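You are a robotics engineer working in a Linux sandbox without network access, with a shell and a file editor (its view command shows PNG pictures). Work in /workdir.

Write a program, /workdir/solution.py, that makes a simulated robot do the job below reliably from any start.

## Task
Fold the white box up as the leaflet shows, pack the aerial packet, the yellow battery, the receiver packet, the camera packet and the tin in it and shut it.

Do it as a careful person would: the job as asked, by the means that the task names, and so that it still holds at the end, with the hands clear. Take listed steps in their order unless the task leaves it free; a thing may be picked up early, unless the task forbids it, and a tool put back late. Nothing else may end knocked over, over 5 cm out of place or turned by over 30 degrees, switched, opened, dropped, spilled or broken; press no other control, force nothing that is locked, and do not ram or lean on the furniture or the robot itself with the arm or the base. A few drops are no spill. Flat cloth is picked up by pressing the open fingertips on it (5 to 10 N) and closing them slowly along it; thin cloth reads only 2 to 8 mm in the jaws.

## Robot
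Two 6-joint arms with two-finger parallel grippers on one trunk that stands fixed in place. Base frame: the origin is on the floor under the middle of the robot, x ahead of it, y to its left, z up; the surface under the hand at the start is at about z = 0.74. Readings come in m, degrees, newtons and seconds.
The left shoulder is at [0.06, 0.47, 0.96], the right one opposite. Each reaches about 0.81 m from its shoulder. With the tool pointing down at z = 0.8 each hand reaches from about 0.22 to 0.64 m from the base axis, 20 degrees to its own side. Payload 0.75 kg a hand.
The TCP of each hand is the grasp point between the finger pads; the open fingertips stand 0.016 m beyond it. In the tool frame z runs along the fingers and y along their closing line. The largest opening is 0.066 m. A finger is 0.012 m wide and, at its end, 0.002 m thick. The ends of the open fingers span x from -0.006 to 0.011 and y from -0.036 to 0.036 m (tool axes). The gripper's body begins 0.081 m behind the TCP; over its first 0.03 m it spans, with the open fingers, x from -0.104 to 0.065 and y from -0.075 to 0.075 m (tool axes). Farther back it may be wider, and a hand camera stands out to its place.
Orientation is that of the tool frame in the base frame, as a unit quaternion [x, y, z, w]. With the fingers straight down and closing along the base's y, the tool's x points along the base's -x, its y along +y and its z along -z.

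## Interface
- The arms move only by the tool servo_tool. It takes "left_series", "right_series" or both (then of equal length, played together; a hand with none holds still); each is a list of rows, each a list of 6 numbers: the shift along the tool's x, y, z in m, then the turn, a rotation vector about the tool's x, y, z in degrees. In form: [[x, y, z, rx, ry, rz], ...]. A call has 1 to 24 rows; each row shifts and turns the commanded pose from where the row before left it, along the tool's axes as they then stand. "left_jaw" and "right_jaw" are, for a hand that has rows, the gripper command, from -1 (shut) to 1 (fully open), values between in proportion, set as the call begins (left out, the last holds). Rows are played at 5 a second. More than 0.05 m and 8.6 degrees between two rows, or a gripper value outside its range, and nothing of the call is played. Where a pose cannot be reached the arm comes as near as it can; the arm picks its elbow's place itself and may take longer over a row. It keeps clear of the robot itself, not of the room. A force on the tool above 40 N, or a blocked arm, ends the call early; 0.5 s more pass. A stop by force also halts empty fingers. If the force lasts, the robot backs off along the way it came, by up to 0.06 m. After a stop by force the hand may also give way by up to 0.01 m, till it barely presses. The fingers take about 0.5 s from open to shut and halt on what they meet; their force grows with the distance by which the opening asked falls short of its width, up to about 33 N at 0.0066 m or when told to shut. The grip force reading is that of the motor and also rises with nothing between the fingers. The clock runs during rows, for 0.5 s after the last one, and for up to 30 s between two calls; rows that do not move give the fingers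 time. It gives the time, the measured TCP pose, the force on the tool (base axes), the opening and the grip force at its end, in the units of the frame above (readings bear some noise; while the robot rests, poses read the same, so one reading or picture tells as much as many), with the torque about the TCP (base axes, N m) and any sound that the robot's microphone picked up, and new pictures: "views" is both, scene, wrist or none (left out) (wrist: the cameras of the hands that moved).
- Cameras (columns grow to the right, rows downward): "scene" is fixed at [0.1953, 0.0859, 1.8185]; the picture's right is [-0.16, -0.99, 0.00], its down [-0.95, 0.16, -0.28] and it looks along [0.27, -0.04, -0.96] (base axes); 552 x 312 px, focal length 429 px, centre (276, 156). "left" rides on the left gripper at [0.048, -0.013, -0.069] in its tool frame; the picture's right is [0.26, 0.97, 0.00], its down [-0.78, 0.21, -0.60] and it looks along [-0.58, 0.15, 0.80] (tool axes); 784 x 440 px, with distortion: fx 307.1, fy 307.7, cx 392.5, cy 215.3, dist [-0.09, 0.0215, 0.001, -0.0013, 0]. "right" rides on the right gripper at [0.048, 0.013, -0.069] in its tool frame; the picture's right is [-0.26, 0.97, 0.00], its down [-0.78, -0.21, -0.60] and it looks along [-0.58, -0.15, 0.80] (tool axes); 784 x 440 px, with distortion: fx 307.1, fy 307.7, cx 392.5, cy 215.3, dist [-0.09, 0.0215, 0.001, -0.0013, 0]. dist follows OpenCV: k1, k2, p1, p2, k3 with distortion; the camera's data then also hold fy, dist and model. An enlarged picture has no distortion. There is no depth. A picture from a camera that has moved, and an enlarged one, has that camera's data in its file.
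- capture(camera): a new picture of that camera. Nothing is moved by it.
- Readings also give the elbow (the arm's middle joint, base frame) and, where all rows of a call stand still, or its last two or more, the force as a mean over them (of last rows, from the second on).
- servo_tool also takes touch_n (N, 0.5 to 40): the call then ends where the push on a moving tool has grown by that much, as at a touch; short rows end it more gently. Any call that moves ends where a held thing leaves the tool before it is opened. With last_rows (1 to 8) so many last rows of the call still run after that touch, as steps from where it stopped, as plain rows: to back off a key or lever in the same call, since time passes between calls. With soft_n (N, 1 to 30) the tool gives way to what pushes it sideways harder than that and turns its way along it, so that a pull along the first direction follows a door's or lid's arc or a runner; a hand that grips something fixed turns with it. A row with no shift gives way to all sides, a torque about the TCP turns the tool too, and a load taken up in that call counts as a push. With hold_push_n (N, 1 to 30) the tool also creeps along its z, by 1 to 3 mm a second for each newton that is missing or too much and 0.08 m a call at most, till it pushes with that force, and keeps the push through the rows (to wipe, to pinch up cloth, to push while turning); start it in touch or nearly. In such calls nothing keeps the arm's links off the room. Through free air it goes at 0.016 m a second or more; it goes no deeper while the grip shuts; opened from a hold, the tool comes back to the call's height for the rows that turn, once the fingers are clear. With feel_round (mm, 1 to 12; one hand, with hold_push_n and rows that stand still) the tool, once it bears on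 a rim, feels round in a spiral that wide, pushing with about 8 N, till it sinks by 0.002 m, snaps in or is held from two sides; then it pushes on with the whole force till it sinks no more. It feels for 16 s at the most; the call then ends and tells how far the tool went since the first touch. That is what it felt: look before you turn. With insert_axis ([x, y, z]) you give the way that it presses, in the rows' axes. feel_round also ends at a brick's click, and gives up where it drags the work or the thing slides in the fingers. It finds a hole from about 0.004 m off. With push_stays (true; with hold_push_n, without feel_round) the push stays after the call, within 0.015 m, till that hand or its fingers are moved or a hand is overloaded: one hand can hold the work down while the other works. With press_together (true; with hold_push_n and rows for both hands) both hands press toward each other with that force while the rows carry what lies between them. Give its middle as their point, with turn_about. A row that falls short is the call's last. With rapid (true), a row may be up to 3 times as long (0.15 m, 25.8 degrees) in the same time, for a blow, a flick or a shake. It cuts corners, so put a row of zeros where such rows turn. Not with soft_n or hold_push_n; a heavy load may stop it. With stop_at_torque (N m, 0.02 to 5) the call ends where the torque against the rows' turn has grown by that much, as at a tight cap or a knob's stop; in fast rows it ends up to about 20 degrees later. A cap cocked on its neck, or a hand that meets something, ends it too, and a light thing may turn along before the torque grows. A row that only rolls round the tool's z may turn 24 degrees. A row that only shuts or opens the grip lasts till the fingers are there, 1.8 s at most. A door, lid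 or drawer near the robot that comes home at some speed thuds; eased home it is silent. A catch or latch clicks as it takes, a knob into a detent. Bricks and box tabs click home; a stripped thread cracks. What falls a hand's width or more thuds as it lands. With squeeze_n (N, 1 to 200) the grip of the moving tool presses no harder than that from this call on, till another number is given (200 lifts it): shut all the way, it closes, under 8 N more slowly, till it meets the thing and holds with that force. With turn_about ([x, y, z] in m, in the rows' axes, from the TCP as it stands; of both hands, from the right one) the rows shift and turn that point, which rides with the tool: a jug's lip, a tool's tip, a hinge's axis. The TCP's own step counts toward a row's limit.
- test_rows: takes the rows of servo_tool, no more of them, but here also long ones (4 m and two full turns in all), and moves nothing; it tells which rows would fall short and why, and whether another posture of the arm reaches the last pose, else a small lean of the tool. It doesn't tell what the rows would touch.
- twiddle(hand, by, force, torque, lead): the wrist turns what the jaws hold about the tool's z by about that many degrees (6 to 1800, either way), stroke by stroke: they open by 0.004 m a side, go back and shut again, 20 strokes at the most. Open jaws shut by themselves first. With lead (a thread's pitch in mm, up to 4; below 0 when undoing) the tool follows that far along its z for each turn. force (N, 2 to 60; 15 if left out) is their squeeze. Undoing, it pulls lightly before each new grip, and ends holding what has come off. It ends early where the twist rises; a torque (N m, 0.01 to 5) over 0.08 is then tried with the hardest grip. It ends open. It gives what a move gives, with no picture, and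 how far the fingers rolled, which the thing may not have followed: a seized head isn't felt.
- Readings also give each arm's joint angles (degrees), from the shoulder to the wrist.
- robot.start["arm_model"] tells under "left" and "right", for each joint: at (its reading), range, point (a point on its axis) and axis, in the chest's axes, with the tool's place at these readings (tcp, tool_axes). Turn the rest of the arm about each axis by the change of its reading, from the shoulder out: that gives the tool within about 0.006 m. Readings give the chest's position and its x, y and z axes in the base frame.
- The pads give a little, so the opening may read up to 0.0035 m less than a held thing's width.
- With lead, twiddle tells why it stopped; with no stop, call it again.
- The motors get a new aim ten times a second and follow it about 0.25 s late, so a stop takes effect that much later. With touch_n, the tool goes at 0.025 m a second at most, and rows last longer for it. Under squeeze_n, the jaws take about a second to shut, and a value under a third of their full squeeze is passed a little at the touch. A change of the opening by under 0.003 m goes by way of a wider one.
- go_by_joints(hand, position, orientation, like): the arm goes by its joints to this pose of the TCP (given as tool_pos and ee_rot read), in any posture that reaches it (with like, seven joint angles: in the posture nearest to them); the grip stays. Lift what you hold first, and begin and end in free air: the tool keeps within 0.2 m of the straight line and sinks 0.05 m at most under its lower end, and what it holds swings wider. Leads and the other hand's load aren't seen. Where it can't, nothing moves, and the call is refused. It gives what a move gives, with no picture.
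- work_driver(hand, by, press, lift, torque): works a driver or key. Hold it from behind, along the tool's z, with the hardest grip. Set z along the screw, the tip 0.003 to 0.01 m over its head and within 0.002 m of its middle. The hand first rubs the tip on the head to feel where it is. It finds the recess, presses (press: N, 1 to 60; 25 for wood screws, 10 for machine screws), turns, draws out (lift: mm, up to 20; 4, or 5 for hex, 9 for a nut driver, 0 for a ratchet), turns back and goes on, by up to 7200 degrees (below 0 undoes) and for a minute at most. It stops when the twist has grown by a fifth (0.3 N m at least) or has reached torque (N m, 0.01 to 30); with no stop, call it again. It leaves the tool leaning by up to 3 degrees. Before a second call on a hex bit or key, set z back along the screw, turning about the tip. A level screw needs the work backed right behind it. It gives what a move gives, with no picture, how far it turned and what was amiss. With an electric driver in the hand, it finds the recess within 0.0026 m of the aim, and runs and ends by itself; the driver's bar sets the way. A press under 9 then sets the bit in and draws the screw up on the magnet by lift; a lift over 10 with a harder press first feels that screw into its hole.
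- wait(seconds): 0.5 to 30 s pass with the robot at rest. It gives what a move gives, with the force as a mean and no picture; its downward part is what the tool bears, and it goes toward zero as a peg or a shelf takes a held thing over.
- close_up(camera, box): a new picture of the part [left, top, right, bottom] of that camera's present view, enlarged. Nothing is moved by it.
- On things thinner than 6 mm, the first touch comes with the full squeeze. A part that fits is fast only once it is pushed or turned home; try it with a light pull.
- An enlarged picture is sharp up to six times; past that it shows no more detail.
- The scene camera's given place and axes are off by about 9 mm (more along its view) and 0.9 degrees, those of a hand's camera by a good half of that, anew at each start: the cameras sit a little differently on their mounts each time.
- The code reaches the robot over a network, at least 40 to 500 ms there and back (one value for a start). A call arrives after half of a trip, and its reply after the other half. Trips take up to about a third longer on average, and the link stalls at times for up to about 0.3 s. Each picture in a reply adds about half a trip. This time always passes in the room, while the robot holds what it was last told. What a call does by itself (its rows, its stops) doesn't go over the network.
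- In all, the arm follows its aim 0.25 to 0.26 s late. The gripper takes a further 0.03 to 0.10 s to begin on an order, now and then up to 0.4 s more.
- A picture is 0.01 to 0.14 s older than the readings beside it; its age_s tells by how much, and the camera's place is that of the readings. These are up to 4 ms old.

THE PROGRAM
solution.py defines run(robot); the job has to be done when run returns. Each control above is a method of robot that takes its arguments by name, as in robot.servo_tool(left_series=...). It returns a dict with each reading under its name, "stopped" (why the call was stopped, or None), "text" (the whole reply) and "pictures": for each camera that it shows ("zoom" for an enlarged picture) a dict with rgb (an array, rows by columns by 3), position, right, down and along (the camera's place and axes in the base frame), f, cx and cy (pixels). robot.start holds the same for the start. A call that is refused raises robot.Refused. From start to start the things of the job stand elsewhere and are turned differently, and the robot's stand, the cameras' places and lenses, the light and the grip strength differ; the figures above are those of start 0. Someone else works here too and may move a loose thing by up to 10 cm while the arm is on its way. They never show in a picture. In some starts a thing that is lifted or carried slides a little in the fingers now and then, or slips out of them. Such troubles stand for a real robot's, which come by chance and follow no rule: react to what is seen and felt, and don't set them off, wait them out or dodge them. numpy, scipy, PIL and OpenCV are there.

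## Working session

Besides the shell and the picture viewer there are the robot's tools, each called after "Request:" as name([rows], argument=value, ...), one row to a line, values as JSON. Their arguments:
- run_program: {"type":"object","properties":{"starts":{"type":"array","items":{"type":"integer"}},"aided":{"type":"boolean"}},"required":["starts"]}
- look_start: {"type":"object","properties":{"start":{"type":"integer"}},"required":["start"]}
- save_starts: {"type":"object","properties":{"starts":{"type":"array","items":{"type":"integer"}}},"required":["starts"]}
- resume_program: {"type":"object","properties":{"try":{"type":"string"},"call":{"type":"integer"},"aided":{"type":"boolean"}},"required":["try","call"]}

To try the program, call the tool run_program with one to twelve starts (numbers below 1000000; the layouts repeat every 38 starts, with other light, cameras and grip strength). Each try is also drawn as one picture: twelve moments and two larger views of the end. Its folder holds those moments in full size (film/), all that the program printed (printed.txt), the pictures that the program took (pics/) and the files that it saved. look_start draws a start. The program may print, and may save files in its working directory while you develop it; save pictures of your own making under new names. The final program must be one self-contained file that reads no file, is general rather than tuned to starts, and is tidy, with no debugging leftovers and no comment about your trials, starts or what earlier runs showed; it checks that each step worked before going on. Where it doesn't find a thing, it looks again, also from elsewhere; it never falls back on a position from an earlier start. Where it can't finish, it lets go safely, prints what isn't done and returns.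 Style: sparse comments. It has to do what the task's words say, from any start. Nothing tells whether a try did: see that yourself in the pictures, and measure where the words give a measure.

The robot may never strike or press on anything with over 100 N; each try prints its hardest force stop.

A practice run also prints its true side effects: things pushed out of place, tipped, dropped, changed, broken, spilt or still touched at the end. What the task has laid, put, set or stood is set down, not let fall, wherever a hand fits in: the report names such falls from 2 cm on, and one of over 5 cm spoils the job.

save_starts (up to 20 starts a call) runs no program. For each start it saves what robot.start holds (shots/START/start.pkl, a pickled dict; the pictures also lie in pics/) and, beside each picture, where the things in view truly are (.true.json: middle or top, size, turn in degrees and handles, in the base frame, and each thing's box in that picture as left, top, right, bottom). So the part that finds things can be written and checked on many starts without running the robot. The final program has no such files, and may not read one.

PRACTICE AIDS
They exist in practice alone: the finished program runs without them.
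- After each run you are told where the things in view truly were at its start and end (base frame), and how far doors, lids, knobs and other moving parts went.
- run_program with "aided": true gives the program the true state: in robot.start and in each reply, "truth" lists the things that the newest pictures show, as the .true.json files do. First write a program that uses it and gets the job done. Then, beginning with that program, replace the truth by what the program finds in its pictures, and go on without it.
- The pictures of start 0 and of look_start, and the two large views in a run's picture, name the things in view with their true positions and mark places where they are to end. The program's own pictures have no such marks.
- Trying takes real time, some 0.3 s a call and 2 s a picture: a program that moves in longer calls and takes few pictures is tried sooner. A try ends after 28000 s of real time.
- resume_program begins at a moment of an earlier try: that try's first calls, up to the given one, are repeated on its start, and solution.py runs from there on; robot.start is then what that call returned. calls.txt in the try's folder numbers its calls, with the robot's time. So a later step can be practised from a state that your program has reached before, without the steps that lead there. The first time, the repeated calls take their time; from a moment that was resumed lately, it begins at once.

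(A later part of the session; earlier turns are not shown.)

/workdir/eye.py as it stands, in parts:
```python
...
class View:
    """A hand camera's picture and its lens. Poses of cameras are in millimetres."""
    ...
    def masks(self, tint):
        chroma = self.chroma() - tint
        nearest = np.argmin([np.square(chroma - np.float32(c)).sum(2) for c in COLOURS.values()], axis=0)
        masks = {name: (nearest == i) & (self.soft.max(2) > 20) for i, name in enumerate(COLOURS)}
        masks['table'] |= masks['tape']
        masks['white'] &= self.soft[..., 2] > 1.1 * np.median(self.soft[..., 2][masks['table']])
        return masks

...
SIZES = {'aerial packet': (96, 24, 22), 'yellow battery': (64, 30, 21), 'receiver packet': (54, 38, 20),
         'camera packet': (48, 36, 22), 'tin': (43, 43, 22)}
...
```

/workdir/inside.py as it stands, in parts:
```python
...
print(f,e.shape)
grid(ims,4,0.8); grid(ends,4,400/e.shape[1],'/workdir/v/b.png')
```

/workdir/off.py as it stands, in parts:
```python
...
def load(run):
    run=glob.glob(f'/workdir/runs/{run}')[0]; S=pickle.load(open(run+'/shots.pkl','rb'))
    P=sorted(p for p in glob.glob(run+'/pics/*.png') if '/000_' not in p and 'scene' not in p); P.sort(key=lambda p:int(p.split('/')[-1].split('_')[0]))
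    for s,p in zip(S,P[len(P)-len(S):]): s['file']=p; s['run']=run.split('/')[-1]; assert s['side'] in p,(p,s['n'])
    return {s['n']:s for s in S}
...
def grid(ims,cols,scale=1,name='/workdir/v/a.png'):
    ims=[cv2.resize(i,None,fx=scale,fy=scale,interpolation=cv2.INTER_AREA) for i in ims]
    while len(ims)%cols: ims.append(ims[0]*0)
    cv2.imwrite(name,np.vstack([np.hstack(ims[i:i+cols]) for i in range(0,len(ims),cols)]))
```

Request:
run_program(starts=[167,168,169,171,172,173,175,177,179,181,183,185])

```text
start 167: the program ran to its end; ended at 1777 s after 988 calls; force stops 0; side effects: none; picture: runs/073_start167/film.png
truly, at the start (base frame, m): white box middle [0.437, -0.12, 0.741], turned 28.0 degrees; aerial packet middle [0.347, 0.349, 0.751], turned -1.0 degrees; white box inside top [0.436, -0.118, 0.743], turned 28.0 degrees; yellow battery middle [0.391, -0.36, 0.75], turned -28.0 degrees; receiver packet middle [0.605, 0.168, 0.75], turned -102.0 degrees; camera packet middle [0.676, 0.132, 0.751], turned -112.0 degrees; tin middle [0.5, -0.49, 0.751], turned -134.0 degrees; white box front wall middle [0.486, -0.213, 0.741], turned to -0.0 degrees (shut 90.0, open 0.0); white box left front ear middle [0.376, -0.273, 0.741], turned to -0.0 degrees (shut 90.0, open 0.0); white box wall top middle [0.499, -0.238, 0.741], turned to -0.0 degrees (shut 90.0, open 0.0); white box left side middle [0.325, -0.178, 0.741], turned to 0.0 degrees (shut 90.0, open 0.0); white box inner wall middle [0.511, -0.261, 0.741], turned to -0.0 degrees (shut 90.0, open 0.0); white box right front ear middle [0.598, -0.157, 0.741], turned to -0.0 degrees (shut 90.0, open 0.0); white box back wall middle [0.388, -0.026, 0.741], turned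 to -0.0 degrees (shut 90.0, open 0.0); white box left back ear middle [0.277, -0.085, 0.741], turned to 0.0 degrees (shut 90.0, open 0.0); white box right side middle [0.548, -0.061, 0.741], turned to 0.0 degrees (shut 90.0, open 0.0)
truly, at the end (base frame, m): white box middle [0.413, -0.08, 0.741], turned -2.0 degrees; white box inside top [0.413, -0.078, 0.743], turned -2.0 degrees; tin middle [0.471, -0.044, 0.754], turned -41.0 degrees; white box wall top middle [0.41, -0.158, 0.79], turned to 80.8 degrees (shut 90.0, open 0.0); white box front wall middle [0.41, -0.161, 0.766], turned to 89.5 degrees (shut 90.0, open 0.0); white box inner wall middle [0.41, -0.154, 0.767], turned to 98.2 degrees (shut 90.0, open 0.0); white box lid flap middle [0.411, -0.15, 0.763], turned to 84.9 degrees (shut 90.0, open 0.0); white box lid middle [0.413, -0.073, 0.786], turned to 94.8 degrees (shut 90.0, open 0.0); white box left side middle [0.312, -0.076, 0.766], turned to 89.6 degrees (shut 90.0, open 0.0); white box right lid wing middle [0.51, -0.079, 0.768], turned to 91.1 degrees (shut 90.0, open 0.0); white box right side middle [0.515, -0.083, 0.766], turned to 89.6 degrees (shut 90.0, open 0.0); white box back wall middle [0.416, 0.003, 0.766], turned to 87.6 degrees (shut 90.0, open 0.0); white box right back ear middle [0.491, -0.004, 0.766], turned to 89.9 degrees (shut 90.0, open 0.0); leaflet middle [0.724, -0.166, 0.873], turned -94.0 degrees
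truly, parts that move: white box front wall turns from 90 (shut) to 0 (open) degrees: -0 at the start, -0 to 90.8 on the way, 89.5 at the end; white box left front ear turns from 90 (shut) to 0 (open) degrees: -0 at the start, -19.5 to 160.6 on the way, 89.6 at the end; white box wall top turns from 90 (shut) to 0 (open) degrees: -0 at the start, -0.8 to 99.1 on the way, 80.8 at the end; white box left side turns from 90 (shut) to 0 (open) degrees: 0 at the start, 0 to 143.1 on the way, 89.6 at the end; white box inner wall turns from 90 (shut) to 0 (open) degrees: -0 at the start, -0.7 to 110.3 on the way, 98.2 at the end; white box right front ear turns from 90 (shut) to 0 (open) degrees: -0 at the start, -27.3 to 162.8 on the way, 89.6 at the end; white box back wall turns from 90 (shut) to 0 (open) degrees: -0 at the start, -0.1 to 90.6 on the way, 87.6 at the end; white box left back ear turns from 90 (shut) to 0 (open) degrees: 0 at the start, -19.4 to 165.8 on the way, 90.6 at the end
Trying again: the yellow battery was not gripped
The box is folded, packed and shut.

start 168: the program ran to its end; ended at 1184 s after 739 calls; force stops 0; side effects: none; picture: runs/073_start168/film.png
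truly, at the start (base frame, m): white box middle [0.396, -0.051, 0.741], turned -14.0 degrees; aerial packet middle [0.524, 0.417, 0.751], turned 151.0 degrees; white box inside top [0.397, -0.049, 0.743], turned -14.0 degrees; yellow battery middle [0.496, -0.289, 0.75], turned -36.0 degrees; receiver packet middle [0.35, 0.376, 0.75], turned -138.0 degrees; camera packet middle [0.606, 0.221, 0.751], turned -88.0 degrees; white box left lid wing middle [0.336, 0.181, 0.741], turned to 0.0 degrees (shut 90.0, open 0.0); white box lid middle [0.447, 0.149, 0.741], turned to 0.0 degrees (shut 90.0, open 0.0); white box lid flap middle [0.471, 0.242, 0.741], turned to 0.0 degrees (shut 90.0, open 0.0); white box left back ear middle [0.301, 0.082, 0.741], turned to 0.0 degrees (shut 90.0, open 0.0); white box back wall middle [0.423, 0.052, 0.741], turned to -0.0 degrees (shut 90.0, open 0.0); white box right lid wing middle [0.56, 0.124, 0.741], turned to 0.0 degrees (shut 90.0, open 0.0); white box left side middle [0.275, -0.019, 0.741], turned to 0.0 degrees (shut 90.0, open 0.0); white box left front ear middle [0.248, -0.124, 0.741], turned to -0.0 degrees (shut 90.0, open 0.0); white box right back ear middle [0.544, 0.02, 0.741], turned to 0.0 degrees (shut 90.0, open 0.0); white box front wall middle [0.37, -0.153, 0.741], turned to -0.0 degrees (shut 90.0, open 0.0)
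truly, at the end (base frame, m): white box middle [0.412, -0.064, 0.741], turned -3.0 degrees; white box inside top [0.412, -0.063, 0.743], turned -3.0 degrees; tin middle [0.466, -0.026, 0.754], turned -50.0 degrees; white box wall top middle [0.408, -0.143, 0.79], turned to 80.8 degrees (shut 90.0, open 0.0); white box front wall middle [0.408, -0.146, 0.766], turned to 89.5 degrees (shut 90.0, open 0.0); white box inner wall middle [0.408, -0.139, 0.767], turned to 98.3 degrees (shut 90.0, open 0.0); white box lid flap middle [0.409, -0.134, 0.763], turned to 84.8 degrees (shut 90.0, open 0.0); white box lid middle [0.412, -0.057, 0.786], turned to 94.9 degrees (shut 90.0, open 0.0); white box left side middle [0.31, -0.06, 0.766], turned to 89.6 degrees (shut 90.0, open 0.0); white box right lid wing middle [0.508, -0.064, 0.768], turned to 92.2 degrees (shut 90.0, open 0.0); white box right side middle [0.514, -0.069, 0.766], turned to 89.6 degrees (shut 90.0, open 0.0); white box back wall middle [0.416, 0.018, 0.766], turned to 87.6 degrees (shut 90.0, open 0.0); white box right back ear middle [0.49, 0.01, 0.766], turned to 89.8 degrees (shut 90.0, open 0.0); leaflet middle [0.739, -0.126, 0.873], turned -82.0 degrees
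truly, parts that move: white box left lid wing turns from 90 (shut) to 0 (open) degrees: 0 at the start, 0 to 156.1 on the way, 91 at the end; white box lid turns from 90 (shut) to 0 (open) degrees: 0 at the start, -0.3 to 94.9 on the way, 94.9 at the end; white box lid flap turns from 90 (shut) to 0 (open) degrees: 0 at the start, -0.1 to 110.6 on the way, 84.8 at the end; white box left back ear turns from 90 (shut) to 0 (open) degrees: 0 at the start, -16.1 to 162.5 on the way, 89.8 at the end; white box back wall turns from 90 (shut) to 0 (open) degrees: -0 at the start, -0.1 to 90.6 on the way, 87.6 at the end; white box right lid wing turns from 90 (shut) to 0 (open) degrees: 0 at the start, 0 to 158 on the way, 92.2 at the end; white box left side turns from 90 (shut) to 0 (open) degrees: 0 at the start, 0 to 141.9 on the way, 89.6 at the end; white box left front ear turns from 90 (shut) to 0 (open) degrees: -0 at the start, -16.2 to 161.6 on the way, 89.6 at the end
The box is folded, packed and shut.

start 169: the program ran to its end; ended at 1480 s after 813 calls; force stops 0; side effects: none; picture: runs/073_start169/film.png
truly, at the start (base frame, m): white box middle [0.401, -0.033, 0.741], turned 17.0 degrees; aerial packet middle [0.53, 0.205, 0.751], turned -103.0 degrees; white box inside top [0.4, -0.031, 0.743], turned 17.0 degrees; yellow battery middle [0.348, -0.341, 0.75], turned 91.0 degrees; receiver packet middle [0.438, 0.323, 0.75], turned 155.0 degrees; camera packet middle [0.329, 0.418, 0.751], turned -21.0 degrees; tin middle [0.37, -0.447, 0.751], turned -77.0 degrees; white box left front ear middle [0.313, -0.173, 0.741], turned to -0.0 degrees (shut 90.0, open 0.0); white box lid middle [0.34, 0.164, 0.741], turned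 to 0.0 degrees (shut 90.0, open 0.0); white box left side middle [0.281, -0.07, 0.741], turned to 0.0 degrees (shut 90.0, open 0.0); white box front wall middle [0.432, -0.134, 0.741], turned to -0.0 degrees (shut 90.0, open 0.0); white box back wall middle [0.369, 0.068, 0.741], turned to -0.0 degrees (shut 90.0, open 0.0); white box left lid wing middle [0.228, 0.133, 0.741], turned to 0.0 degrees (shut 90.0, open 0.0); white box wall top middle [0.44, -0.16, 0.741], turned to -0.0 degrees (shut 90.0, open 0.0); white box inner wall middle [0.448, -0.186, 0.741], turned to -0.0 degrees (shut 90.0, open 0.0); white box lid flap middle [0.311, 0.256, 0.741], turned to 0.0 degrees (shut 90.0, open 0.0)
truly, at the end (base frame, m): white box middle [0.414, -0.061, 0.741], turned 0.0 degrees; white box inside top [0.414, -0.059, 0.743], turned 0.0 degrees; tin middle [0.468, -0.02, 0.754], turned 14.0 degrees; white box wall top middle [0.413, -0.139, 0.79], turned to 80.2 degrees (shut 90.0, open 0.0); white box front wall middle [0.413, -0.143, 0.766], turned to 89.5 degrees (shut 90.0, open 0.0); white box inner wall middle [0.413, -0.136, 0.767], turned to 98.8 degrees (shut 90.0, open 0.0); white box lid flap middle [0.413, -0.131, 0.763], turned to 84.9 degrees (shut 90.0, open 0.0); white box lid middle [0.414, -0.054, 0.786], turned to 94.8 degrees (shut 90.0, open 0.0); white box left side middle [0.312, -0.06, 0.766], turned to 89.6 degrees (shut 90.0, open 0.0); white box right lid wing middle [0.509, -0.057, 0.768], turned to 94.4 degrees (shut 90.0, open 0.0); white box right side middle [0.515, -0.062, 0.766], turned to 89.6 degrees (shut 90.0, open 0.0); white box back wall middle [0.414, 0.022, 0.766], turned to 87.6 degrees (shut 90.0, open 0.0); white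 box right back ear middle [0.489, 0.017, 0.766], turned to 89.9 degrees (shut 90.0, open 0.0); parcel middle [0.743, 0.38, 0.815], turned -86.0 degrees; leaflet middle [0.725, -0.07, 0.873], turned -81.0 degrees
truly, parts that move: white box left front ear turns from 90 (shut) to 0 (open) degrees: -0 at the start, -22.8 to 157.9 on the way, 89.6 at the end; white box lid turns from 90 (shut) to 0 (open) degrees: 0 at the start, -0.3 to 94.8 on the way, 94.8 at the end; white box left side turns from 90 (shut) to 0 (open) degrees: 0 at the start, 0 to 144.3 on the way, 89.6 at the end; white box front wall turns from 90 (shut) to 0 (open) degrees: -0 at the start, -0 to 90.9 on the way, 89.5 at the end; white box back wall turns from 90 (shut) to 0 (open) degrees: -0 at the start, -0.1 to 90.6 on the way, 87.6 at the end; white box left lid wing turns from 90 (shut) to 0 (open) degrees: 0 at the start, 0 to 154.7 on the way, 90.6 at the end; white box wall top turns from 90 (shut) to 0 (open) degrees: -0 at the start, -0.2 to 98.6 on the way, 80.2 at the end; white box inner wall turns from 90 (shut) to 0 (open) degrees: -0 at the start, -1.4 to 110.3 on the way, 98.8 at the end
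Trying again: the yellow battery was not gripped
The box is folded, packed and shut.

start 171: the program ran to its end; ended at 1466 s after 916 calls; force stops 0; side effects: none; picture: runs/073_start171/film.png
truly, at the start (base frame, m): white box middle [0.477, -0.048, 0.741], turned 7.0 degrees; aerial packet middle [0.477, 0.356, 0.751], turned 109.0 degrees; white box inside top [0.477, -0.047, 0.743], turned 7.0 degrees; yellow battery middle [0.334, -0.288, 0.75], turned 142.0 degrees; receiver packet middle [0.305, 0.3, 0.75], turned -109.0 degrees; camera packet middle [0.355, 0.369, 0.751], turned -8.0 degrees; tin middle [0.449, -0.318, 0.751], turned 95.0 degrees; white box left side middle [0.353, -0.063, 0.741], turned to 0.0 degrees (shut 90.0, open 0.0); white box left front ear middle [0.365, -0.17, 0.741], turned to -0.0 degrees (shut 90.0, open 0.0); white box left back ear middle [0.341, 0.042, 0.741], turned to 0.0 degrees (shut 90.0, open 0.0); white box front wall middle [0.49, -0.154, 0.741], turned to -0.0 degrees (shut 90.0, open 0.0); white box left lid wing middle [0.339, 0.146, 0.741], turned to 0.0 degrees (shut 90.0, open 0.0); white box wall top middle [0.493, -0.181, 0.741], turned to -0.0 degrees (shut 90.0, open 0.0); white box lid flap middle [0.443, 0.252, 0.741], turned to 0.0 degrees (shut 90.0, open 0.0); white box lid middle [0.454, 0.156, 0.741], turned to 0.0 degrees (shut 90.0, open 0.0); white box inner wall middle [0.496, -0.207, 0.741], turned to -0.0 degrees (shut 90.0, open 0.0)
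truly, at the end (base frame, m): white box middle [0.408, -0.064, 0.741], turned -2.0 degrees; white box inside top [0.408, -0.062, 0.743], turned -2.0 degrees; tin middle [0.465, -0.025, 0.754], turned 131.0 degrees; white box wall top middle [0.405, -0.142, 0.79], turned to 81.4 degrees (shut 90.0, open 0.0); white box front wall middle [0.404, -0.146, 0.766], turned to 89.5 degrees (shut 90.0, open 0.0); white box inner wall middle [0.405, -0.139, 0.767], turned to 97.6 degrees (shut 90.0, open 0.0); white box lid flap middle [0.405, -0.134, 0.763], turned to 85.0 degrees (shut 90.0, open 0.0); white box lid middle [0.408, -0.057, 0.786], turned to 94.7 degrees (shut 90.0, open 0.0); white box left side middle [0.306, -0.06, 0.766], turned to 89.6 degrees (shut 90.0, open 0.0); white box left lid wing middle [0.312, -0.055, 0.768], turned to 91.7 degrees (shut 90.0, open 0.0); white box right lid wing middle [0.504, -0.064, 0.768], turned to 93.8 degrees (shut 90.0, open 0.0); white box right side middle [0.51, -0.068, 0.766], turned to 89.6 degrees (shut 90.0, open 0.0); white box back wall middle [0.412, 0.018, 0.766], turned to 87.7 degrees (shut 90.0, open 0.0); white box right back ear middle [0.486, 0.011, 0.766], turned to 90.0 degrees (shut 90.0, open 0.0); leaflet middle [0.744, -0.057, 0.873], turned -88.0 degrees
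truly, parts that move: white box left side turns from 90 (shut) to 0 (open) degrees: 0 at the start, 0 to 143.6 on the way, 89.6 at the end; white box left front ear turns from 90 (shut) to 0 (open) degrees: -0 at the start, -21.1 to 161.3 on the way, 89.6 at the end; white box left back ear turns from 90 (shut) to 0 (open) degrees: 0 at the start, -21 to 164.2 on the way, 91.9 at the end; white box front wall turns from 90 (shut) to 0 (open) degrees: -0 at the start, -0 to 90.8 on the way, 89.5 at the end; white box left lid wing turns from 90 (shut) to 0 (open) degrees: 0 at the start, 0 to 156.9 on the way, 91.7 at the end; white box wall top turns from 90 (shut) to 0 (open) degrees: -0 at the start, -0.9 to 98.5 on the way, 81.4 at the end; white box lid flap turns from 90 (shut) to 0 (open) degrees: 0 at the start, -0.1 to 110.1 on the way, 85 at the end; white box lid turns from 90 (shut) to 0 (open) degrees: 0 at the start, -0.2 to 94.7 on the way, 94.7 at the end
The box is folded, packed and shut.

start 172: the program ran to its end; ended at 1442 s after 896 calls; force stops 0; side effects: none; picture: runs/073_start172/film.png
truly, at the start (base frame, m): white box middle [0.342, -0.096, 0.741], turned 26.0 degrees; aerial packet middle [0.391, 0.242, 0.751], turned -58.0 degrees; white box inside top [0.341, -0.094, 0.743], turned 26.0 degrees; yellow battery middle [0.442, -0.307, 0.75], turned -167.0 degrees; receiver packet middle [0.296, 0.43, 0.75], turned 128.0 degrees; camera packet middle [0.288, 0.288, 0.751], turned 160.0 degrees; tin middle [0.53, -0.382, 0.751], turned 85.0 degrees; white box front wall middle [0.388, -0.191, 0.741], turned to -0.0 degrees (shut 90.0, open 0.0); white box wall top middle [0.4, -0.216, 0.741], turned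 to -0.0 degrees (shut 90.0, open 0.0); white box left side middle [0.229, -0.151, 0.741], turned to 0.0 degrees (shut 90.0, open 0.0); white box left front ear middle [0.276, -0.247, 0.741], turned to -0.0 degrees (shut 90.0, open 0.0); white box right lid wing middle [0.354, 0.143, 0.741], turned to 0.0 degrees (shut 90.0, open 0.0); white box inner wall middle [0.412, -0.24, 0.741], turned to -0.0 degrees (shut 90.0, open 0.0); white box lid middle [0.252, 0.09, 0.741], turned to -0.0 degrees (shut 90.0, open 0.0); white box right back ear middle [0.409, 0.054, 0.741], turned to 0.0 degrees (shut 90.0, open 0.0); white box back wall middle [0.296, -0.001, 0.741], turned to -0.0 degrees (shut 90.0, open 0.0)
truly, at the end (base frame, m): white box middle [0.406, -0.066, 0.741], turned -3.0 degrees; white box inside top [0.406, -0.065, 0.743], turned -3.0 degrees; tin middle [0.462, -0.028, 0.754], turned 165.0 degrees; white box wall top middle [0.403, -0.145, 0.79], turned to 80.8 degrees (shut 90.0, open 0.0); white box front wall middle [0.403, -0.148, 0.766], turned to 89.5 degrees (shut 90.0, open 0.0); white box inner wall middle [0.403, -0.141, 0.767], turned to 98.5 degrees (shut 90.0, open 0.0); white box lid flap middle [0.403, -0.137, 0.764], turned to 85.3 degrees (shut 90.0, open 0.0); white box lid middle [0.407, -0.06, 0.786], turned to 94.2 degrees (shut 90.0, open 0.0); white box left side middle [0.305, -0.062, 0.766], turned to 89.6 degrees (shut 90.0, open 0.0); white box left lid wing middle [0.309, -0.058, 0.768], turned to 87.8 degrees (shut 90.0, open 0.0); white box right lid wing middle [0.504, -0.067, 0.768], turned to 89.8 degrees (shut 90.0, open 0.0); white box right side middle [0.508, -0.071, 0.766], turned to 89.6 degrees (shut 90.0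, open 0.0); white box back wall middle [0.41, 0.016, 0.766], turned to 88.1 degrees (shut 90.0, open 0.0); white box right back ear middle [0.484, 0.008, 0.766], turned to 90.5 degrees (shut 90.0, open 0.0); leaflet middle [0.679, 0.038, 0.873], turned -86.0 degrees; parcel middle [0.743, 0.43, 0.815], turned -86.0 degrees
truly, parts that move: white box front wall turns from 90 (shut) to 0 (open) degrees: -0 at the start, -0 to 91.2 on the way, 89.5 at the end; white box wall top turns from 90 (shut) to 0 (open) degrees: -0 at the start, -0.2 to 97.8 on the way, 80.8 at the end; white box left side turns from 90 (shut) to 0 (open) degrees: 0 at the start, 0 to 143.9 on the way, 89.6 at the end; white box left front ear turns from 90 (shut) to 0 (open) degrees: -0 at the start, -21.9 to 161.2 on the way, 89.6 at the end; white box right lid wing turns from 90 (shut) to 0 (open) degrees: 0 at the start, 0 to 153.8 on the way, 89.8 at the end; white box inner wall turns from 90 (shut) to 0 (open) degrees: -0 at the start, -0 to 115 on the way, 98.5 at the end; white box lid turns from 90 (shut) to 0 (open) degrees: -0 at the start, -0.3 to 94.2 on the way, 94.2 at the end; white box right back ear turns from 90 (shut) to 0 (open) degrees: 0 at the start, -21.5 to 161.9 on the way, 90.5 at the end
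Trying again: the aerial packet was not gripped
The box is folded, packed and shut.

start 173: the program ran to its end; ended at 1118 s after 732 calls; force stops 0; side effects: none; picture: runs/073_start173/film.png
truly, at the start (base frame, m): white box middle [0.442, -0.115, 0.741], turned -9.0 degrees; aerial packet middle [0.588, 0.349, 0.751], turned -151.0 degrees; white box inside top [0.443, -0.113, 0.743], turned -9.0 degrees; yellow battery middle [0.593, -0.285, 0.75], turned 48.0 degrees; receiver packet middle [0.397, 0.428, 0.75], turned -46.0 degrees; camera packet middle [0.442, 0.329, 0.751], turned 27.0 degrees; tin middle [0.473, -0.446, 0.751], turned -165.0 degrees; white box front wall middle [0.426, -0.219, 0.741], turned to -0.0 degrees (shut 90.0, open 0.0); white box left side middle [0.318, -0.095, 0.741], turned to 0.0 degrees (shut 90.0, open 0.0); white box wall top middle [0.422, -0.246, 0.741], turned to -0.0 degrees (shut 90.0, open 0.0); white box left front ear middle [0.302, -0.202, 0.741], turned to -0.0 degrees (shut 90.0, open 0.0); white box inner wall middle [0.418, -0.273, 0.741], turned to -0.0 degrees (shut 90.0, open 0.0); white box left lid wing middle [0.36, 0.11, 0.741], turned to 0.0 degrees (shut 90.0, open 0.0); white box back wall middle [0.459, -0.01, 0.741], turned to -0.0 degrees (shut 90.0, open 0.0); white box left back ear middle [0.335, 0.009, 0.741], turned to 0.0 degrees (shut 90.0, open 0.0); white box right side middle [0.567, -0.134, 0.741], turned to 0.0 degrees (shut 90.0, open 0.0)
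truly, at the end (base frame, m): white box middle [0.419, -0.069, 0.741], turned -2.0 degrees; white box inside top [0.419, -0.067, 0.743], turned -2.0 degrees; tin middle [0.475, -0.029, 0.754], turned -87.0 degrees; white box wall top middle [0.417, -0.147, 0.79], turned to 81.8 degrees (shut 90.0, open 0.0); white box front wall middle [0.417, -0.15, 0.766], turned to 89.5 degrees (shut 90.0, open 0.0); white box inner wall middle [0.417, -0.143, 0.767], turned to 97.3 degrees (shut 90.0, open 0.0); white box lid flap middle [0.417, -0.139, 0.764], turned to 85.2 degrees (shut 90.0, open 0.0); white box lid middle [0.419, -0.062, 0.786], turned to 94.5 degrees (shut 90.0, open 0.0); white box left side middle [0.317, -0.066, 0.766], turned to 89.6 degrees (shut 90.0, open 0.0); white box left lid wing middle [0.322, -0.062, 0.768], turned to 90.2 degrees (shut 90.0, open 0.0); white box right lid wing middle [0.515, -0.067, 0.768], turned to 94.6 degrees (shut 90.0, open 0.0); white box right side middle [0.521, -0.071, 0.766], turned to 89.6 degrees (shut 90.0, open 0.0); white box back wall middle [0.421, 0.014, 0.766], turned to 87.7 degrees (shut 90.0, open 0.0); white box right back ear middle [0.496, 0.007, 0.766], turned to 90.0 degrees (shut 90.0, open 0.0)
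truly, parts that move: white box front wall turns from 90 (shut) to 0 (open) degrees: -0 at the start, -0.1 to 91.2 on the way, 89.5 at the end; white box left side turns from 90 (shut) to 0 (open) degrees: 0 at the start, -0.2 to 144 on the way, 89.6 at the end; white box wall top turns from 90 (shut) to 0 (open) degrees: -0 at the start, -0.8 to 99 on the way, 81.8 at the end; white box left front ear turns from 90 (shut) to 0 (open) degrees: -0 at the start, -21.9 to 159.2 on the way, 89.6 at the end; white box inner wall turns from 90 (shut) to 0 (open) degrees: -0 at the start, -0.9 to 109.4 on the way, 97.3 at the end; white box left lid wing turns from 90 (shut) to 0 (open) degrees: 0 at the start, -0.2 to 154.5 on the way, 90.2 at the end; white box back wall turns from 90 (shut) to 0 (open) degrees: -0 at the start, -0.1 to 90.6 on the way, 87.7 at the end; white box left back ear turns from 90 (shut) to 0 (open) degrees: 0 at the start, -21.9 to 164.4 on the way, 90 at the end
The box is folded, packed and shut.

start 175: the program ran to its end; ended at 1186 s after 826 calls; force stops 0; side effects: none; picture: runs/073_start175/film.png
truly, at the start (base frame, m): white box middle [0.395, -0.097, 0.741], turned 20.0 degrees; aerial packet middle [0.363, 0.392, 0.751], turned -121.0 degrees; white box inside top [0.394, -0.096, 0.743], turned 20.0 degrees; yellow battery middle [0.504, -0.402, 0.75], turned -18.0 degrees; receiver packet middle [0.474, 0.401, 0.75], turned -124.0 degrees; camera packet middle [0.475, 0.215, 0.751], turned 150.0 degrees; tin middle [0.509, -0.321, 0.751], turned 105.0 degrees; white box wall top middle [0.44, -0.222, 0.741], turned to -0.0 degrees (shut 90.0, open 0.0); white box inner wall middle [0.449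, -0.248, 0.741], turned to -0.0 degrees (shut 90.0, open 0.0); white box front wall middle [0.431, -0.197, 0.741], turned to -0.0 degrees (shut 90.0, open 0.0); white box left front ear middle [0.314, -0.241, 0.741], turned to -0.0 degrees (shut 90.0, open 0.0); white box right front ear middle [0.549, -0.155, 0.741], turned to -0.0 degrees (shut 90.0, open 0.0); white box left side middle [0.277, -0.14, 0.741], turned to 0.0 degrees (shut 90.0, open 0.0); white box lid flap middle [0.291, 0.187, 0.741], turned to 0.0 degrees (shut 90.0, open 0.0); white box right side middle [0.513, -0.054, 0.741], turned to 0.0 degrees (shut 90.0, open 0.0); white box right lid wing middle [0.432, 0.139, 0.741], turned to 0.0 degrees (shut 90.0, open 0.0)
truly, at the end (base frame, m): white box middle [0.414, -0.07, 0.741], turned 0.0 degrees; white box inside top [0.414, -0.068, 0.743], turned 0.0 degrees; tin middle [0.469, -0.03, 0.754], turned 170.0 degrees; white box wall top middle [0.414, -0.148, 0.79], turned to 80.3 degrees (shut 90.0, open 0.0); white box front wall middle [0.414, -0.152, 0.766], turned to 89.5 degrees (shut 90.0, open 0.0); white box inner wall middle [0.414, -0.145, 0.767], turned to 98.7 degrees (shut 90.0, open 0.0); white box lid flap middle [0.414, -0.14, 0.763], turned to 84.8 degrees (shut 90.0, open 0.0); white box lid middle [0.414, -0.063, 0.786], turned to 94.9 degrees (shut 90.0, open 0.0); white box left side middle [0.313, -0.07, 0.766], turned to 89.6 degrees (shut 90.0, open 0.0); white box left lid wing middle [0.317, -0.065, 0.768], turned to 89.8 degrees (shut 90.0, open 0.0); white box right lid wing middle [0.51, -0.065, 0.768], turned to 93.6 degrees (shut 90.0, open 0.0); white box right side middle [0.516, -0.07, 0.766], turned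 to 89.6 degrees (shut 90.0, open 0.0); white box back wall middle [0.415, 0.013, 0.766], turned to 87.6 degrees (shut 90.0, open 0.0); white box right back ear middle [0.489, 0.008, 0.766], turned to 89.8 degrees (shut 90.0, open 0.0); leaflet middle [0.717, -0.085, 0.873], turned -93.0 degrees
truly, parts that move: white box wall top turns from 90 (shut) to 0 (open) degrees: -0 at the start, -0.8 to 98.6 on the way, 80.3 at the end; white box inner wall turns from 90 (shut) to 0 (open) degrees: -0 at the start, -0.7 to 110.3 on the way, 98.7 at the end; white box front wall turns from 90 (shut) to 0 (open) degrees: -0 at the start, -0.1 to 90.9 on the way, 89.5 at the end; white box left front ear turns from 90 (shut) to 0 (open) degrees: -0 at the start, -19.1 to 161.7 on the way, 89.6 at the end; white box right front ear turns from 90 (shut) to 0 (open) degrees: -0 at the start, -22.3 to 161.8 on the way, 89.6 at the end; white box left side turns from 90 (shut) to 0 (open) degrees: 0 at the start, 0 to 142.9 on the way, 89.6 at the end; white box lid flap turns from 90 (shut) to 0 (open) degrees: 0 at the start, -0.1 to 109.6 on the way, 84.8 at the end; white box right side turns from 90 (shut) to 0 (open) degrees: 0 at the start, 0 to 144.1 on the way, 89.6 at the end
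The box is folded, packed and shut.

start 177: the program ran to its end; ended at 1193 s after 826 calls; force stops 0; side effects: none; picture: runs/073_start177/film.png
truly, at the start (base frame, m): white box middle [0.394, -0.149, 0.741], turned 11.0 degrees; aerial packet middle [0.532, 0.182, 0.751], turned 180.0 degrees; white box inside top [0.394, -0.148, 0.743], turned 11.0 degrees; yellow battery middle [0.641, -0.454, 0.75], turned -63.0 degrees; receiver packet middle [0.409, 0.45, 0.75], turned 130.0 degrees; camera packet middle [0.351, 0.328, 0.751], turned 93.0 degrees; tin middle [0.339, -0.416, 0.751], turned 147.0 degrees; white box lid middle [0.355, 0.053, 0.741], turned to 0.0 degrees (shut 90.0, open 0.0); white box lid flap middle [0.337, 0.147, 0.741], turned to 0.0 degrees (shut 90.0, open 0.0); white box left lid wing middle [0.241, 0.034, 0.741], turned to 0.0 degrees (shut 90.0, open 0.0); white box right lid wing middle [0.468, 0.078, 0.741], turned to 0.0 degrees (shut 90.0, open 0.0); white box back wall middle [0.374, -0.046, 0.741], turned to -0.0 degrees (shut 90.0, open 0.0); white box inner wall middle [0.425, -0.307, 0.741], turned to -0.0 degrees (shut 90.0, open 0.0); white box wall top middle [0.419, -0.28, 0.741], turned to -0.0 degrees (shut 90.0, open 0.0); white box front wall middle [0.414, -0.253, 0.741], turned to -0.0 degrees (shut 90.0, open 0.0); white box left back ear middle [0.251, -0.07, 0.741], turned to 0.0 degrees (shut 90.0, open 0.0)
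truly, at the end (base frame, m): white box middle [0.404, -0.069, 0.741], turned -2.0 degrees; white box inside top [0.404, -0.068, 0.743], turned -2.0 degrees; tin middle [0.46, -0.033, 0.754], turned -108.0 degrees; white box wall top middle [0.4, -0.148, 0.79], turned to 82.8 degrees (shut 90.0, open 0.0); white box front wall middle [0.4, -0.151, 0.766], turned to 89.5 degrees (shut 90.0, open 0.0); white box inner wall middle [0.401, -0.144, 0.767], turned to 96.9 degrees (shut 90.0, open 0.0); white box lid flap middle [0.401, -0.14, 0.763], turned to 84.1 degrees (shut 90.0, open 0.0); white box lid middle [0.404, -0.062, 0.786], turned to 94.9 degrees (shut 90.0, open 0.0); white box left side middle [0.302, -0.065, 0.766], turned to 89.6 degrees (shut 90.0, open 0.0); white box right lid wing middle [0.5, -0.068, 0.768], turned to 91.5 degrees (shut 90.0, open 0.0); white box right side middle [0.505, -0.073, 0.766], turned to 89.6 degrees (shut 90.0, open 0.0); white box back wall middle [0.407, 0.013, 0.766], turned to 87.6 degrees (shut 90.0, open 0.0); white box right back ear middle [0.481, 0.006, 0.766], turned to 89.8 degrees (shut 90.0, open 0.0); leaflet middle [0.72, -0.089, 0.873], turned -85.0 degrees; parcel middle [0.743, 0.38, 0.815], turned -86.0 degrees
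truly, parts that move: white box lid turns from 90 (shut) to 0 (open) degrees: 0 at the start, -0.3 to 94.9 on the way, 94.9 at the end; white box lid flap turns from 90 (shut) to 0 (open) degrees: 0 at the start, -0.2 to 110.7 on the way, 84.1 at the end; white box left lid wing turns from 90 (shut) to 0 (open) degrees: 0 at the start, 0 to 158.9 on the way, 92.5 at the end; white box right lid wing turns from 90 (shut) to 0 (open) degrees: 0 at the start, 0 to 157 on the way, 91.5 at the end; white box back wall turns from 90 (shut) to 0 (open) degrees: -0 at the start, -0.1 to 90.6 on the way, 87.6 at the end; white box inner wall turns from 90 (shut) to 0 (open) degrees: -0 at the start, -0 to 110.8 on the way, 96.9 at the end; white box wall top turns from 90 (shut) to 0 (open) degrees: -0 at the start, -0.2 to 98.8 on the way, 82.8 at the end; white box front wall turns from 90 (shut) to 0 (open) degrees: -0 at the start, -0 to 90.7 on the way, 89.5 at the end
The box is folded, packed and shut.

start 179: the program ran to its end; ended at 1163 s after 777 calls; force stops 0; side effects: none; picture: runs/073_start179/film.png
truly, at the start (base frame, m): white box middle [0.393, -0.039, 0.741], turned 4.0 degrees; aerial packet middle [0.479, 0.329, 0.751], turned 104.0 degrees; white box inside top [0.393, -0.037, 0.743], turned 4.0 degrees; yellow battery middle [0.448, -0.387, 0.75], turned -67.0 degrees; receiver packet middle [0.333, 0.532, 0.75], turned -108.0 degrees; camera packet middle [0.462, 0.424, 0.751], turned -20.0 degrees; tin middle [0.296, -0.329, 0.751], turned -160.0 degrees; white box left side middle [0.268, -0.048, 0.741], turned to 0.0 degrees (shut 90.0, open 0.0); white box front wall middle [0.4, -0.144, 0.741], turned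 to -0.0 degrees (shut 90.0, open 0.0); white box left front ear middle [0.275, -0.155, 0.741], turned to -0.0 degrees (shut 90.0, open 0.0); white box wall top middle [0.402, -0.171, 0.741], turned to -0.0 degrees (shut 90.0, open 0.0); white box back wall middle [0.385, 0.067, 0.741], turned to -0.0 degrees (shut 90.0, open 0.0); white box left back ear middle [0.26, 0.057, 0.741], turned to 0.0 degrees (shut 90.0, open 0.0); white box inner wall middle [0.404, -0.198, 0.741], turned to -0.0 degrees (shut 90.0, open 0.0); white box right side middle [0.518, -0.03, 0.741], turned to 0.0 degrees (shut 90.0, open 0.0); white box right front ear middle [0.526, -0.137, 0.741], turned to -0.0 degrees (shut 90.0, open 0.0)
truly, at the end (base frame, m): white box middle [0.415, -0.061, 0.741], turned -2.0 degrees; white box inside top [0.415, -0.059, 0.743], turned -2.0 degrees; tin middle [0.471, -0.021, 0.754], turned -71.0 degrees; white box wall top middle [0.413, -0.139, 0.79], turned to 80.7 degrees (shut 90.0, open 0.0); white box front wall middle [0.413, -0.143, 0.766], turned to 89.5 degrees (shut 90.0, open 0.0); white box inner wall middle [0.413, -0.135, 0.767], turned to 98.4 degrees (shut 90.0, open 0.0); white box lid flap middle [0.413, -0.131, 0.763], turned to 84.9 degrees (shut 90.0, open 0.0); white box lid middle [0.415, -0.054, 0.786], turned to 94.8 degrees (shut 90.0, open 0.0); white box left side middle [0.314, -0.058, 0.766], turned to 89.6 degrees (shut 90.0, open 0.0); white box back wall middle [0.417, 0.022, 0.766], turned to 87.6 degrees (shut 90.0, open 0.0); white box right lid wing middle [0.511, -0.059, 0.768], turned to 93.8 degrees (shut 90.0, open 0.0); white box right side middle [0.517, -0.064, 0.766], turned to 89.6 degrees (shut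 90.0, open 0.0); white box right back ear middle [0.492, 0.015, 0.766], turned to 89.9 degrees (shut 90.0, open 0.0)
truly, parts that move: white box left side turns from 90 (shut) to 0 (open) degrees: 0 at the start, 0 to 145.2 on the way, 89.6 at the end; white box front wall turns from 90 (shut) to 0 (open) degrees: -0 at the start, -0 to 90.9 on the way, 89.5 at the end; white box left front ear turns from 90 (shut) to 0 (open) degrees: -0 at the start, -25.4 to 159.5 on the way, 89.6 at the end; white box wall top turns from 90 (shut) to 0 (open) degrees: -0 at the start, -0.1 to 98.4 on the way, 80.7 at the end; white box back wall turns from 90 (shut) to 0 (open) degrees: -0 at the start, -0.1 to 90.6 on the way, 87.6 at the end; white box left back ear turns from 90 (shut) to 0 (open) degrees: 0 at the start, -25.4 to 163 on the way, 89.9 at the end; white box inner wall turns from 90 (shut) to 0 (open) degrees: -0 at the start, -0.1 to 109.1 on the way, 98.4 at the end; white box right side turns from 90 (shut) to 0 (open) degrees: 0 at the start, 0 to 145.4 on the way, 89.6 at the end
The box is folded, packed and shut.

start 181: the program ran to its end; ended at 1222 s after 870 calls; force stops 0; side effects: none; picture: runs/073_start181/film.png
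truly, at the start (base frame, m): white box middle [0.326, -0.074, 0.741], turned 6.0 degrees; aerial packet middle [0.465, 0.239, 0.751], turned 109.0 degrees; white box inside top [0.325, -0.073, 0.743], turned 6.0 degrees; yellow battery middle [0.372, -0.46, 0.75], turned 61.0 degrees; receiver packet middle [0.558, 0.391, 0.75], turned 33.0 degrees; camera packet middle [0.318, 0.398, 0.751], turned 165.0 degrees; tin middle [0.526, -0.271, 0.751], turned -91.0 degrees; white box front wall middle [0.338, -0.179, 0.741], turned to -0.0 degrees (shut 90.0, open 0.0); white box wall top middle [0.341, -0.207, 0.741], turned to -0.0 degrees (shut 90.0, open 0.0); white box right front ear middle [0.462, -0.167, 0.741], turned to -0.0 degrees (shut 90.0, open 0.0); white box inner wall middle [0.344, -0.233, 0.741], turned to -0.0 degrees (shut 90.0, open 0.0); white box right side middle [0.45, -0.06, 0.741], turned to 0.0 degrees (shut 90.0, open 0.0); white box left front ear middle [0.213, -0.195, 0.741], turned to -0.0 degrees (shut 90.0, open 0.0); white box left side middle [0.201, -0.088, 0.741], turned to 0.0 degrees (shut 90.0, open 0.0); white box back wall middle [0.314, 0.031, 0.741], turned to -0.0 degrees (shut 90.0, open 0.0); white box right back ear middle [0.438, 0.045, 0.741], turned to 0.0 degrees (shut 90.0, open 0.0)
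truly, at the end (base frame, m): white box middle [0.399, -0.063, 0.741], turned -1.0 degrees; white box inside top [0.399, -0.061, 0.743], turned -1.0 degrees; white box wall top middle [0.397, -0.142, 0.79], turned to 81.3 degrees (shut 90.0, open 0.0); white box front wall middle [0.397, -0.145, 0.766], turned to 89.5 degrees (shut 90.0, open 0.0); white box inner wall middle [0.397, -0.138, 0.767], turned to 97.7 degrees (shut 90.0, open 0.0); white box lid flap middle [0.397, -0.133, 0.763], turned to 84.8 degrees (shut 90.0, open 0.0); white box lid middle [0.399, -0.056, 0.786], turned to 94.9 degrees (shut 90.0, open 0.0); white box left side middle [0.297, -0.061, 0.766], turned to 89.6 degrees (shut 90.0, open 0.0); white box left lid wing middle [0.302, -0.056, 0.768], turned to 91.5 degrees (shut 90.0, open 0.0); white box right lid wing middle [0.495, -0.061, 0.768], turned to 91.4 degrees (shut 90.0, open 0.0); white box right side middle [0.5, -0.066, 0.766], turned to 89.6 degrees (shut 90.0, open 0.0); white box back wall middle [0.401, 0.019, 0.766], turned to 87.6 degrees (shut 90.0, open 0.0); white box right back ear middle [0.475, 0.013, 0.766], turned to 89.8 degrees (shut 90.0, open 0.0); leaflet middle [0.662, -0.01, 0.873], turned -91.0 degrees; parcel middle [0.743, 0.43, 0.815], turned -86.0 degrees
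truly, parts that move: white box front wall turns from 90 (shut) to 0 (open) degrees: -0 at the start, -0 to 91.7 on the way, 89.5 at the end; white box wall top turns from 90 (shut) to 0 (open) degrees: -0 at the start, -0.2 to 98.5 on the way, 81.3 at the end; white box right front ear turns from 90 (shut) to 0 (open) degrees: -0 at the start, -25.3 to 164 on the way, 89.6 at the end; white box inner wall turns from 90 (shut) to 0 (open) degrees: -0 at the start, -0 to 116 on the way, 97.7 at the end; white box right side turns from 90 (shut) to 0 (open) degrees: 0 at the start, 0 to 145.3 on the way, 89.6 at the end; white box left front ear turns from 90 (shut) to 0 (open) degrees: -0 at the start, -23 to 161.3 on the way, 89.6 at the end; white box left side turns from 90 (shut) to 0 (open) degrees: 0 at the start, 0 to 144.3 on the way, 89.6 at the end; white box back wall turns from 90 (shut) to 0 (open) degrees: -0 at the start, -0.2 to 90.6 on the way, 87.6 at the end
The box is folded, packed and shut.

start 183: the program ran to its end; ended at 1345 s after 867 calls; force stops 0; side effects: none; picture: runs/073_start183/film.png
truly, at the start (base frame, m): white box middle [0.322, -0.138, 0.741], turned 11.0 degrees; aerial packet middle [0.303, 0.448, 0.751], turned -11.0 degrees; white box inside top [0.322, -0.137, 0.743], turned 11.0 degrees; yellow battery middle [0.504, -0.418, 0.75], turned 165.0 degrees; receiver packet middle [0.443, 0.185, 0.75], turned 58.0 degrees; camera packet middle [0.53, 0.219, 0.751], turned -149.0 degrees; tin middle [0.535, -0.274, 0.751], turned 82.0 degrees; white box back wall middle [0.302, -0.034, 0.741], turned to -0.0 degrees (shut 90.0, open 0.0); white box right side middle [0.445, -0.114, 0.741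], turned to 0.0 degrees (shut 90.0, open 0.0); white box front wall middle [0.342, -0.242, 0.741], turned to -0.0 degrees (shut 90.0, open 0.0); white box left side middle [0.199, -0.162, 0.741], turned to 0.0 degrees (shut 90.0, open 0.0); white box right back ear middle [0.425, -0.011, 0.741], turned to 0.0 degrees (shut 90.0, open 0.0); white box wall top middle [0.348, -0.269, 0.741], turned to -0.0 degrees (shut 90.0, open 0.0); white box left back ear middle [0.179, -0.059, 0.741], turned to 0.0 degrees (shut 90.0, open 0.0); white box right front ear middle [0.466, -0.22, 0.741], turned to -0.0 degrees (shut 90.0, open 0.0); white box inner wall middle [0.353, -0.295, 0.741], turned to -0.0 degrees (shut 90.0, open 0.0)
truly, at the end (base frame, m): white box middle [0.411, -0.064, 0.741], turned -2.0 degrees; white box inside top [0.411, -0.062, 0.743], turned -2.0 degrees; tin middle [0.465, -0.028, 0.754], turned 101.0 degrees; white box wall top middle [0.408, -0.142, 0.79], turned to 80.9 degrees (shut 90.0, open 0.0); white box front wall middle [0.408, -0.146, 0.766], turned to 89.5 degrees (shut 90.0, open 0.0); white box inner wall middle [0.408, -0.139, 0.767], turned to 98.2 degrees (shut 90.0, open 0.0); white box lid flap middle [0.408, -0.134, 0.763], turned to 84.9 degrees (shut 90.0, open 0.0); white box lid middle [0.411, -0.057, 0.786], turned to 94.8 degrees (shut 90.0, open 0.0); white box left side middle [0.309, -0.06, 0.766], turned to 89.6 degrees (shut 90.0, open 0.0); white box left lid wing middle [0.314, -0.056, 0.768], turned to 91.4 degrees (shut 90.0, open 0.0); white box right lid wing middle [0.507, -0.062, 0.768], turned to 92.4 degrees (shut 90.0, open 0.0); white box right side middle [0.512, -0.067, 0.766], turned to 89.6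 degrees (shut 90.0, open 0.0); white box back wall middle [0.413, 0.019, 0.766], turned to 87.7 degrees (shut 90.0, open 0.0); white box right back ear middle [0.488, 0.012, 0.766], turned to 89.9 degrees (shut 90.0, open 0.0); parcel middle [0.743, 0.38, 0.815], turned -86.0 degrees; leaflet middle [0.712, -0.059, 0.873], turned -91.0 degrees
truly, parts that move: white box back wall turns from 90 (shut) to 0 (open) degrees: -0 at the start, -0.1 to 90.6 on the way, 87.7 at the end; white box right side turns from 90 (shut) to 0 (open) degrees: 0 at the start, 0 to 146.8 on the way, 89.6 at the end; white box front wall turns from 90 (shut) to 0 (open) degrees: -0 at the start, -0.1 to 90.7 on the way, 89.5 at the end; white box left side turns from 90 (shut) to 0 (open) degrees: 0 at the start, 0 to 142.9 on the way, 89.6 at the end; white box right back ear turns from 90 (shut) to 0 (open) degrees: 0 at the start, -28 to 162.7 on the way, 89.9 at the end; white box wall top turns from 90 (shut) to 0 (open) degrees: -0 at the start, -0.9 to 98.8 on the way, 80.9 at the end; white box left back ear turns from 90 (shut) to 0 (open) degrees: 0 at the start, -19 to 162.9 on the way, 89.9 at the end; white box right front ear turns from 90 (shut) to 0 (open) degrees: -0 at the start, -28 to 160.9 on the way, 89.6 at the end
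The box is folded, packed and shut.

start 185: the program ran to its end; ended at 1472 s after 842 calls; force stops 0; side effects: none; picture: runs/073_start185/film.png
truly, at the start (base frame, m): white box middle [0.468, -0.106, 0.741], turned 37.0 degrees; aerial packet middle [0.567, 0.173, 0.751], turned 43.0 degrees; white box inside top [0.467, -0.105, 0.743], turned 37.0 degrees; yellow battery middle [0.334, -0.473, 0.75], turned 159.0 degrees; receiver packet middle [0.339, 0.286, 0.75], turned -27.0 degrees; camera packet middle [0.605, 0.072, 0.751], turned -84.0 degrees; tin middle [0.299, -0.583, 0.751], turned -25.0 degrees; white box lid middle [0.343, 0.058, 0.741], turned to 0.0 degrees (shut 90.0, open 0.0); white box back wall middle [0.404, -0.022, 0.741], turned to -0.0 degrees (shut 90.0, open 0.0); white box left side middle [0.368, -0.182, 0.741], turned to 0.0 degrees (shut 90.0, open 0.0); white box left lid wing middle [0.25, -0.009, 0.741], turned to 0.0 degrees (shut 90.0, open 0.0); white box left front ear middle [0.434, -0.267, 0.741], turned to -0.0 degrees (shut 90.0, open 0.0); white box lid flap middle [0.285, 0.135, 0.741], turned to 0.0 degrees (shut 90.0, open 0.0); white box right lid wing middle [0.433, 0.131, 0.741], turned to 0.0 degrees (shut 90.0, open 0.0); white box left back ear middle [0.305, -0.098, 0.741], turned to 0.0 degrees (shut 90.0, open 0.0); white box right back ear middle [0.504, 0.054, 0.741], turned to 0.0 degrees (shut 90.0, open 0.0)
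truly, at the end (base frame, m): white box middle [0.409, -0.069, 0.741], turned -3.0 degrees; white box inside top [0.409, -0.067, 0.743], turned -3.0 degrees; tin middle [0.465, -0.035, 0.754], turned 76.0 degrees; white box wall top middle [0.405, -0.147, 0.79], turned to 81.0 degrees (shut 90.0, open 0.0); white box front wall middle [0.405, -0.151, 0.766], turned to 89.5 degrees (shut 90.0, open 0.0); white box inner wall middle [0.405, -0.144, 0.767], turned to 98.0 degrees (shut 90.0, open 0.0); white box lid flap middle [0.405, -0.139, 0.763], turned to 85.1 degrees (shut 90.0, open 0.0); white box lid middle [0.409, -0.062, 0.786], turned to 94.7 degrees (shut 90.0, open 0.0); white box left side middle [0.307, -0.064, 0.766], turned to 89.6 degrees (shut 90.0, open 0.0); white box right lid wing middle [0.504, -0.069, 0.768], turned to 93.8 degrees (shut 90.0, open 0.0); white box right side middle [0.51, -0.073, 0.766], turned to 89.6 degrees (shut 90.0, open 0.0); white box back wall middle [0.412, 0.014, 0.766], turned to 87.7 degrees (shut 90.0, open 0.0); white box right back ear middle [0.487, 0.006, 0.766], turned to 90.0 degrees (shut 90.0, open 0.0)
truly, parts that move: white box lid turns from 90 (shut) to 0 (open) degrees: 0 at the start, -0.2 to 94.7 on the way, 94.7 at the end; white box back wall turns from 90 (shut) to 0 (open) degrees: -0 at the start, -0.1 to 90.7 on the way, 87.7 at the end; white box left side turns from 90 (shut) to 0 (open) degrees: 0 at the start, 0 to 144.1 on the way, 89.6 at the end; white box left lid wing turns from 90 (shut) to 0 (open) degrees: 0 at the start, 0 to 156.6 on the way, 91.8 at the end; white box left front ear turns from 90 (shut) to 0 (open) degrees: -0 at the start, -22.5 to 161.2 on the way, 89.6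 at the end; white box lid flap turns from 90 (shut) to 0 (open) degrees: 0 at the start, -0.1 to 109.7 on the way, 85.1 at the end; white box right lid wing turns from 90 (shut) to 0 (open) degrees: 0 at the start, 0 to 160.6 on the way, 93.8 at the end; white box left back ear turns from 90 (shut) to 0 (open) degrees: 0 at the start, -22.4 to 163 on the way, 90.1 at the end
Trying again: the receiver packet was not gripped
The box is folded, packed and shut.
```

```bash
cd /workdir && cat > inside2.py <<'E'
from off import *
def pick(run):
    best=(-1,None)
    for p in sorted(glob.glob(run+'/pics/*.png'),key=lambda p:int(p.split('/')[-1].split('_')[0]))[-9:]:
        j=json.load(open(p[:-3]+'json')); bgr=cv2.imread(p)
        v=View(dict(j,rgb=bgr[...,::-1]),types.SimpleNamespace(side='left',joints=0,width=0.066))
        m=v.masks(np.array([0.23,0.32])); a=[m[k][:330,180:620].sum() for k in SIZES if k!='receiver packet']
        best=max(best,(min(a),p))
    return best[1]
ims=[];ends=[]
for run in sorted(glob.glob('runs/073_*')):
    p=pick(run); i=cv2.imread(p).copy(); cv2.putText(i,run[9:]+' '+p.split('/')[-1][:-4],(5,430),0,0.9,(0,255,255),2); ims.append(i)
    f=sorted(glob.glob(run+'/film/*'))[-1]; e=cv2.imread(f); cv2.putText(e,run[9:],(5,e.shape[0]-10),0,0.7,(0,255,255),2); ends.append(e)
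grid(ims,3,0.66); grid(ends,4,400/e.shape[1],'/workdir/v/b.png')
ims=[]
for s in ('114','156'):
    for p in sorted(glob.glob(f'runs/072_start{s}/pics/*.png'),key=lambda p:int(p.split('/')[-1].split('_')[0]))[-9:-3]:
        i=cv2.imread(p); cv2.putText(i,s+' '+p.split('/')[-1][:-4],(5,430),0,0.9,(0,255,255),2); ims.append(i)
grid(ims,3,0.6,'/workdir/v/c.png')
E
python3 inside2.py; for d in runs/073_*; do echo $d $(cat $d/printed.txt | tr '\n' '|'); done
```

```text
runs/073_start167 Trying again: the yellow battery was not gripped|The box is folded, packed and shut.|
runs/073_start168 The box is folded, packed and shut.|
runs/073_start169 Trying again: the yellow battery was not gripped|The box is folded, packed and shut.|
runs/073_start171 The box is folded, packed and shut.|
runs/073_start172 Trying again: the aerial packet was not gripped|The box is folded, packed and shut.|
runs/073_start173 The box is folded, packed and shut.|
runs/073_start175 The box is folded, packed and shut.|
runs/073_start177 The box is folded, packed and shut.|
runs/073_start179 The box is folded, packed and shut.|
runs/073_start181 The box is folded, packed and shut.|
runs/073_start183 The box is folded, packed and shut.|
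runs/073_start185 Trying again: the receiver packet was not gripped|The box is folded, packed and shut.|
```

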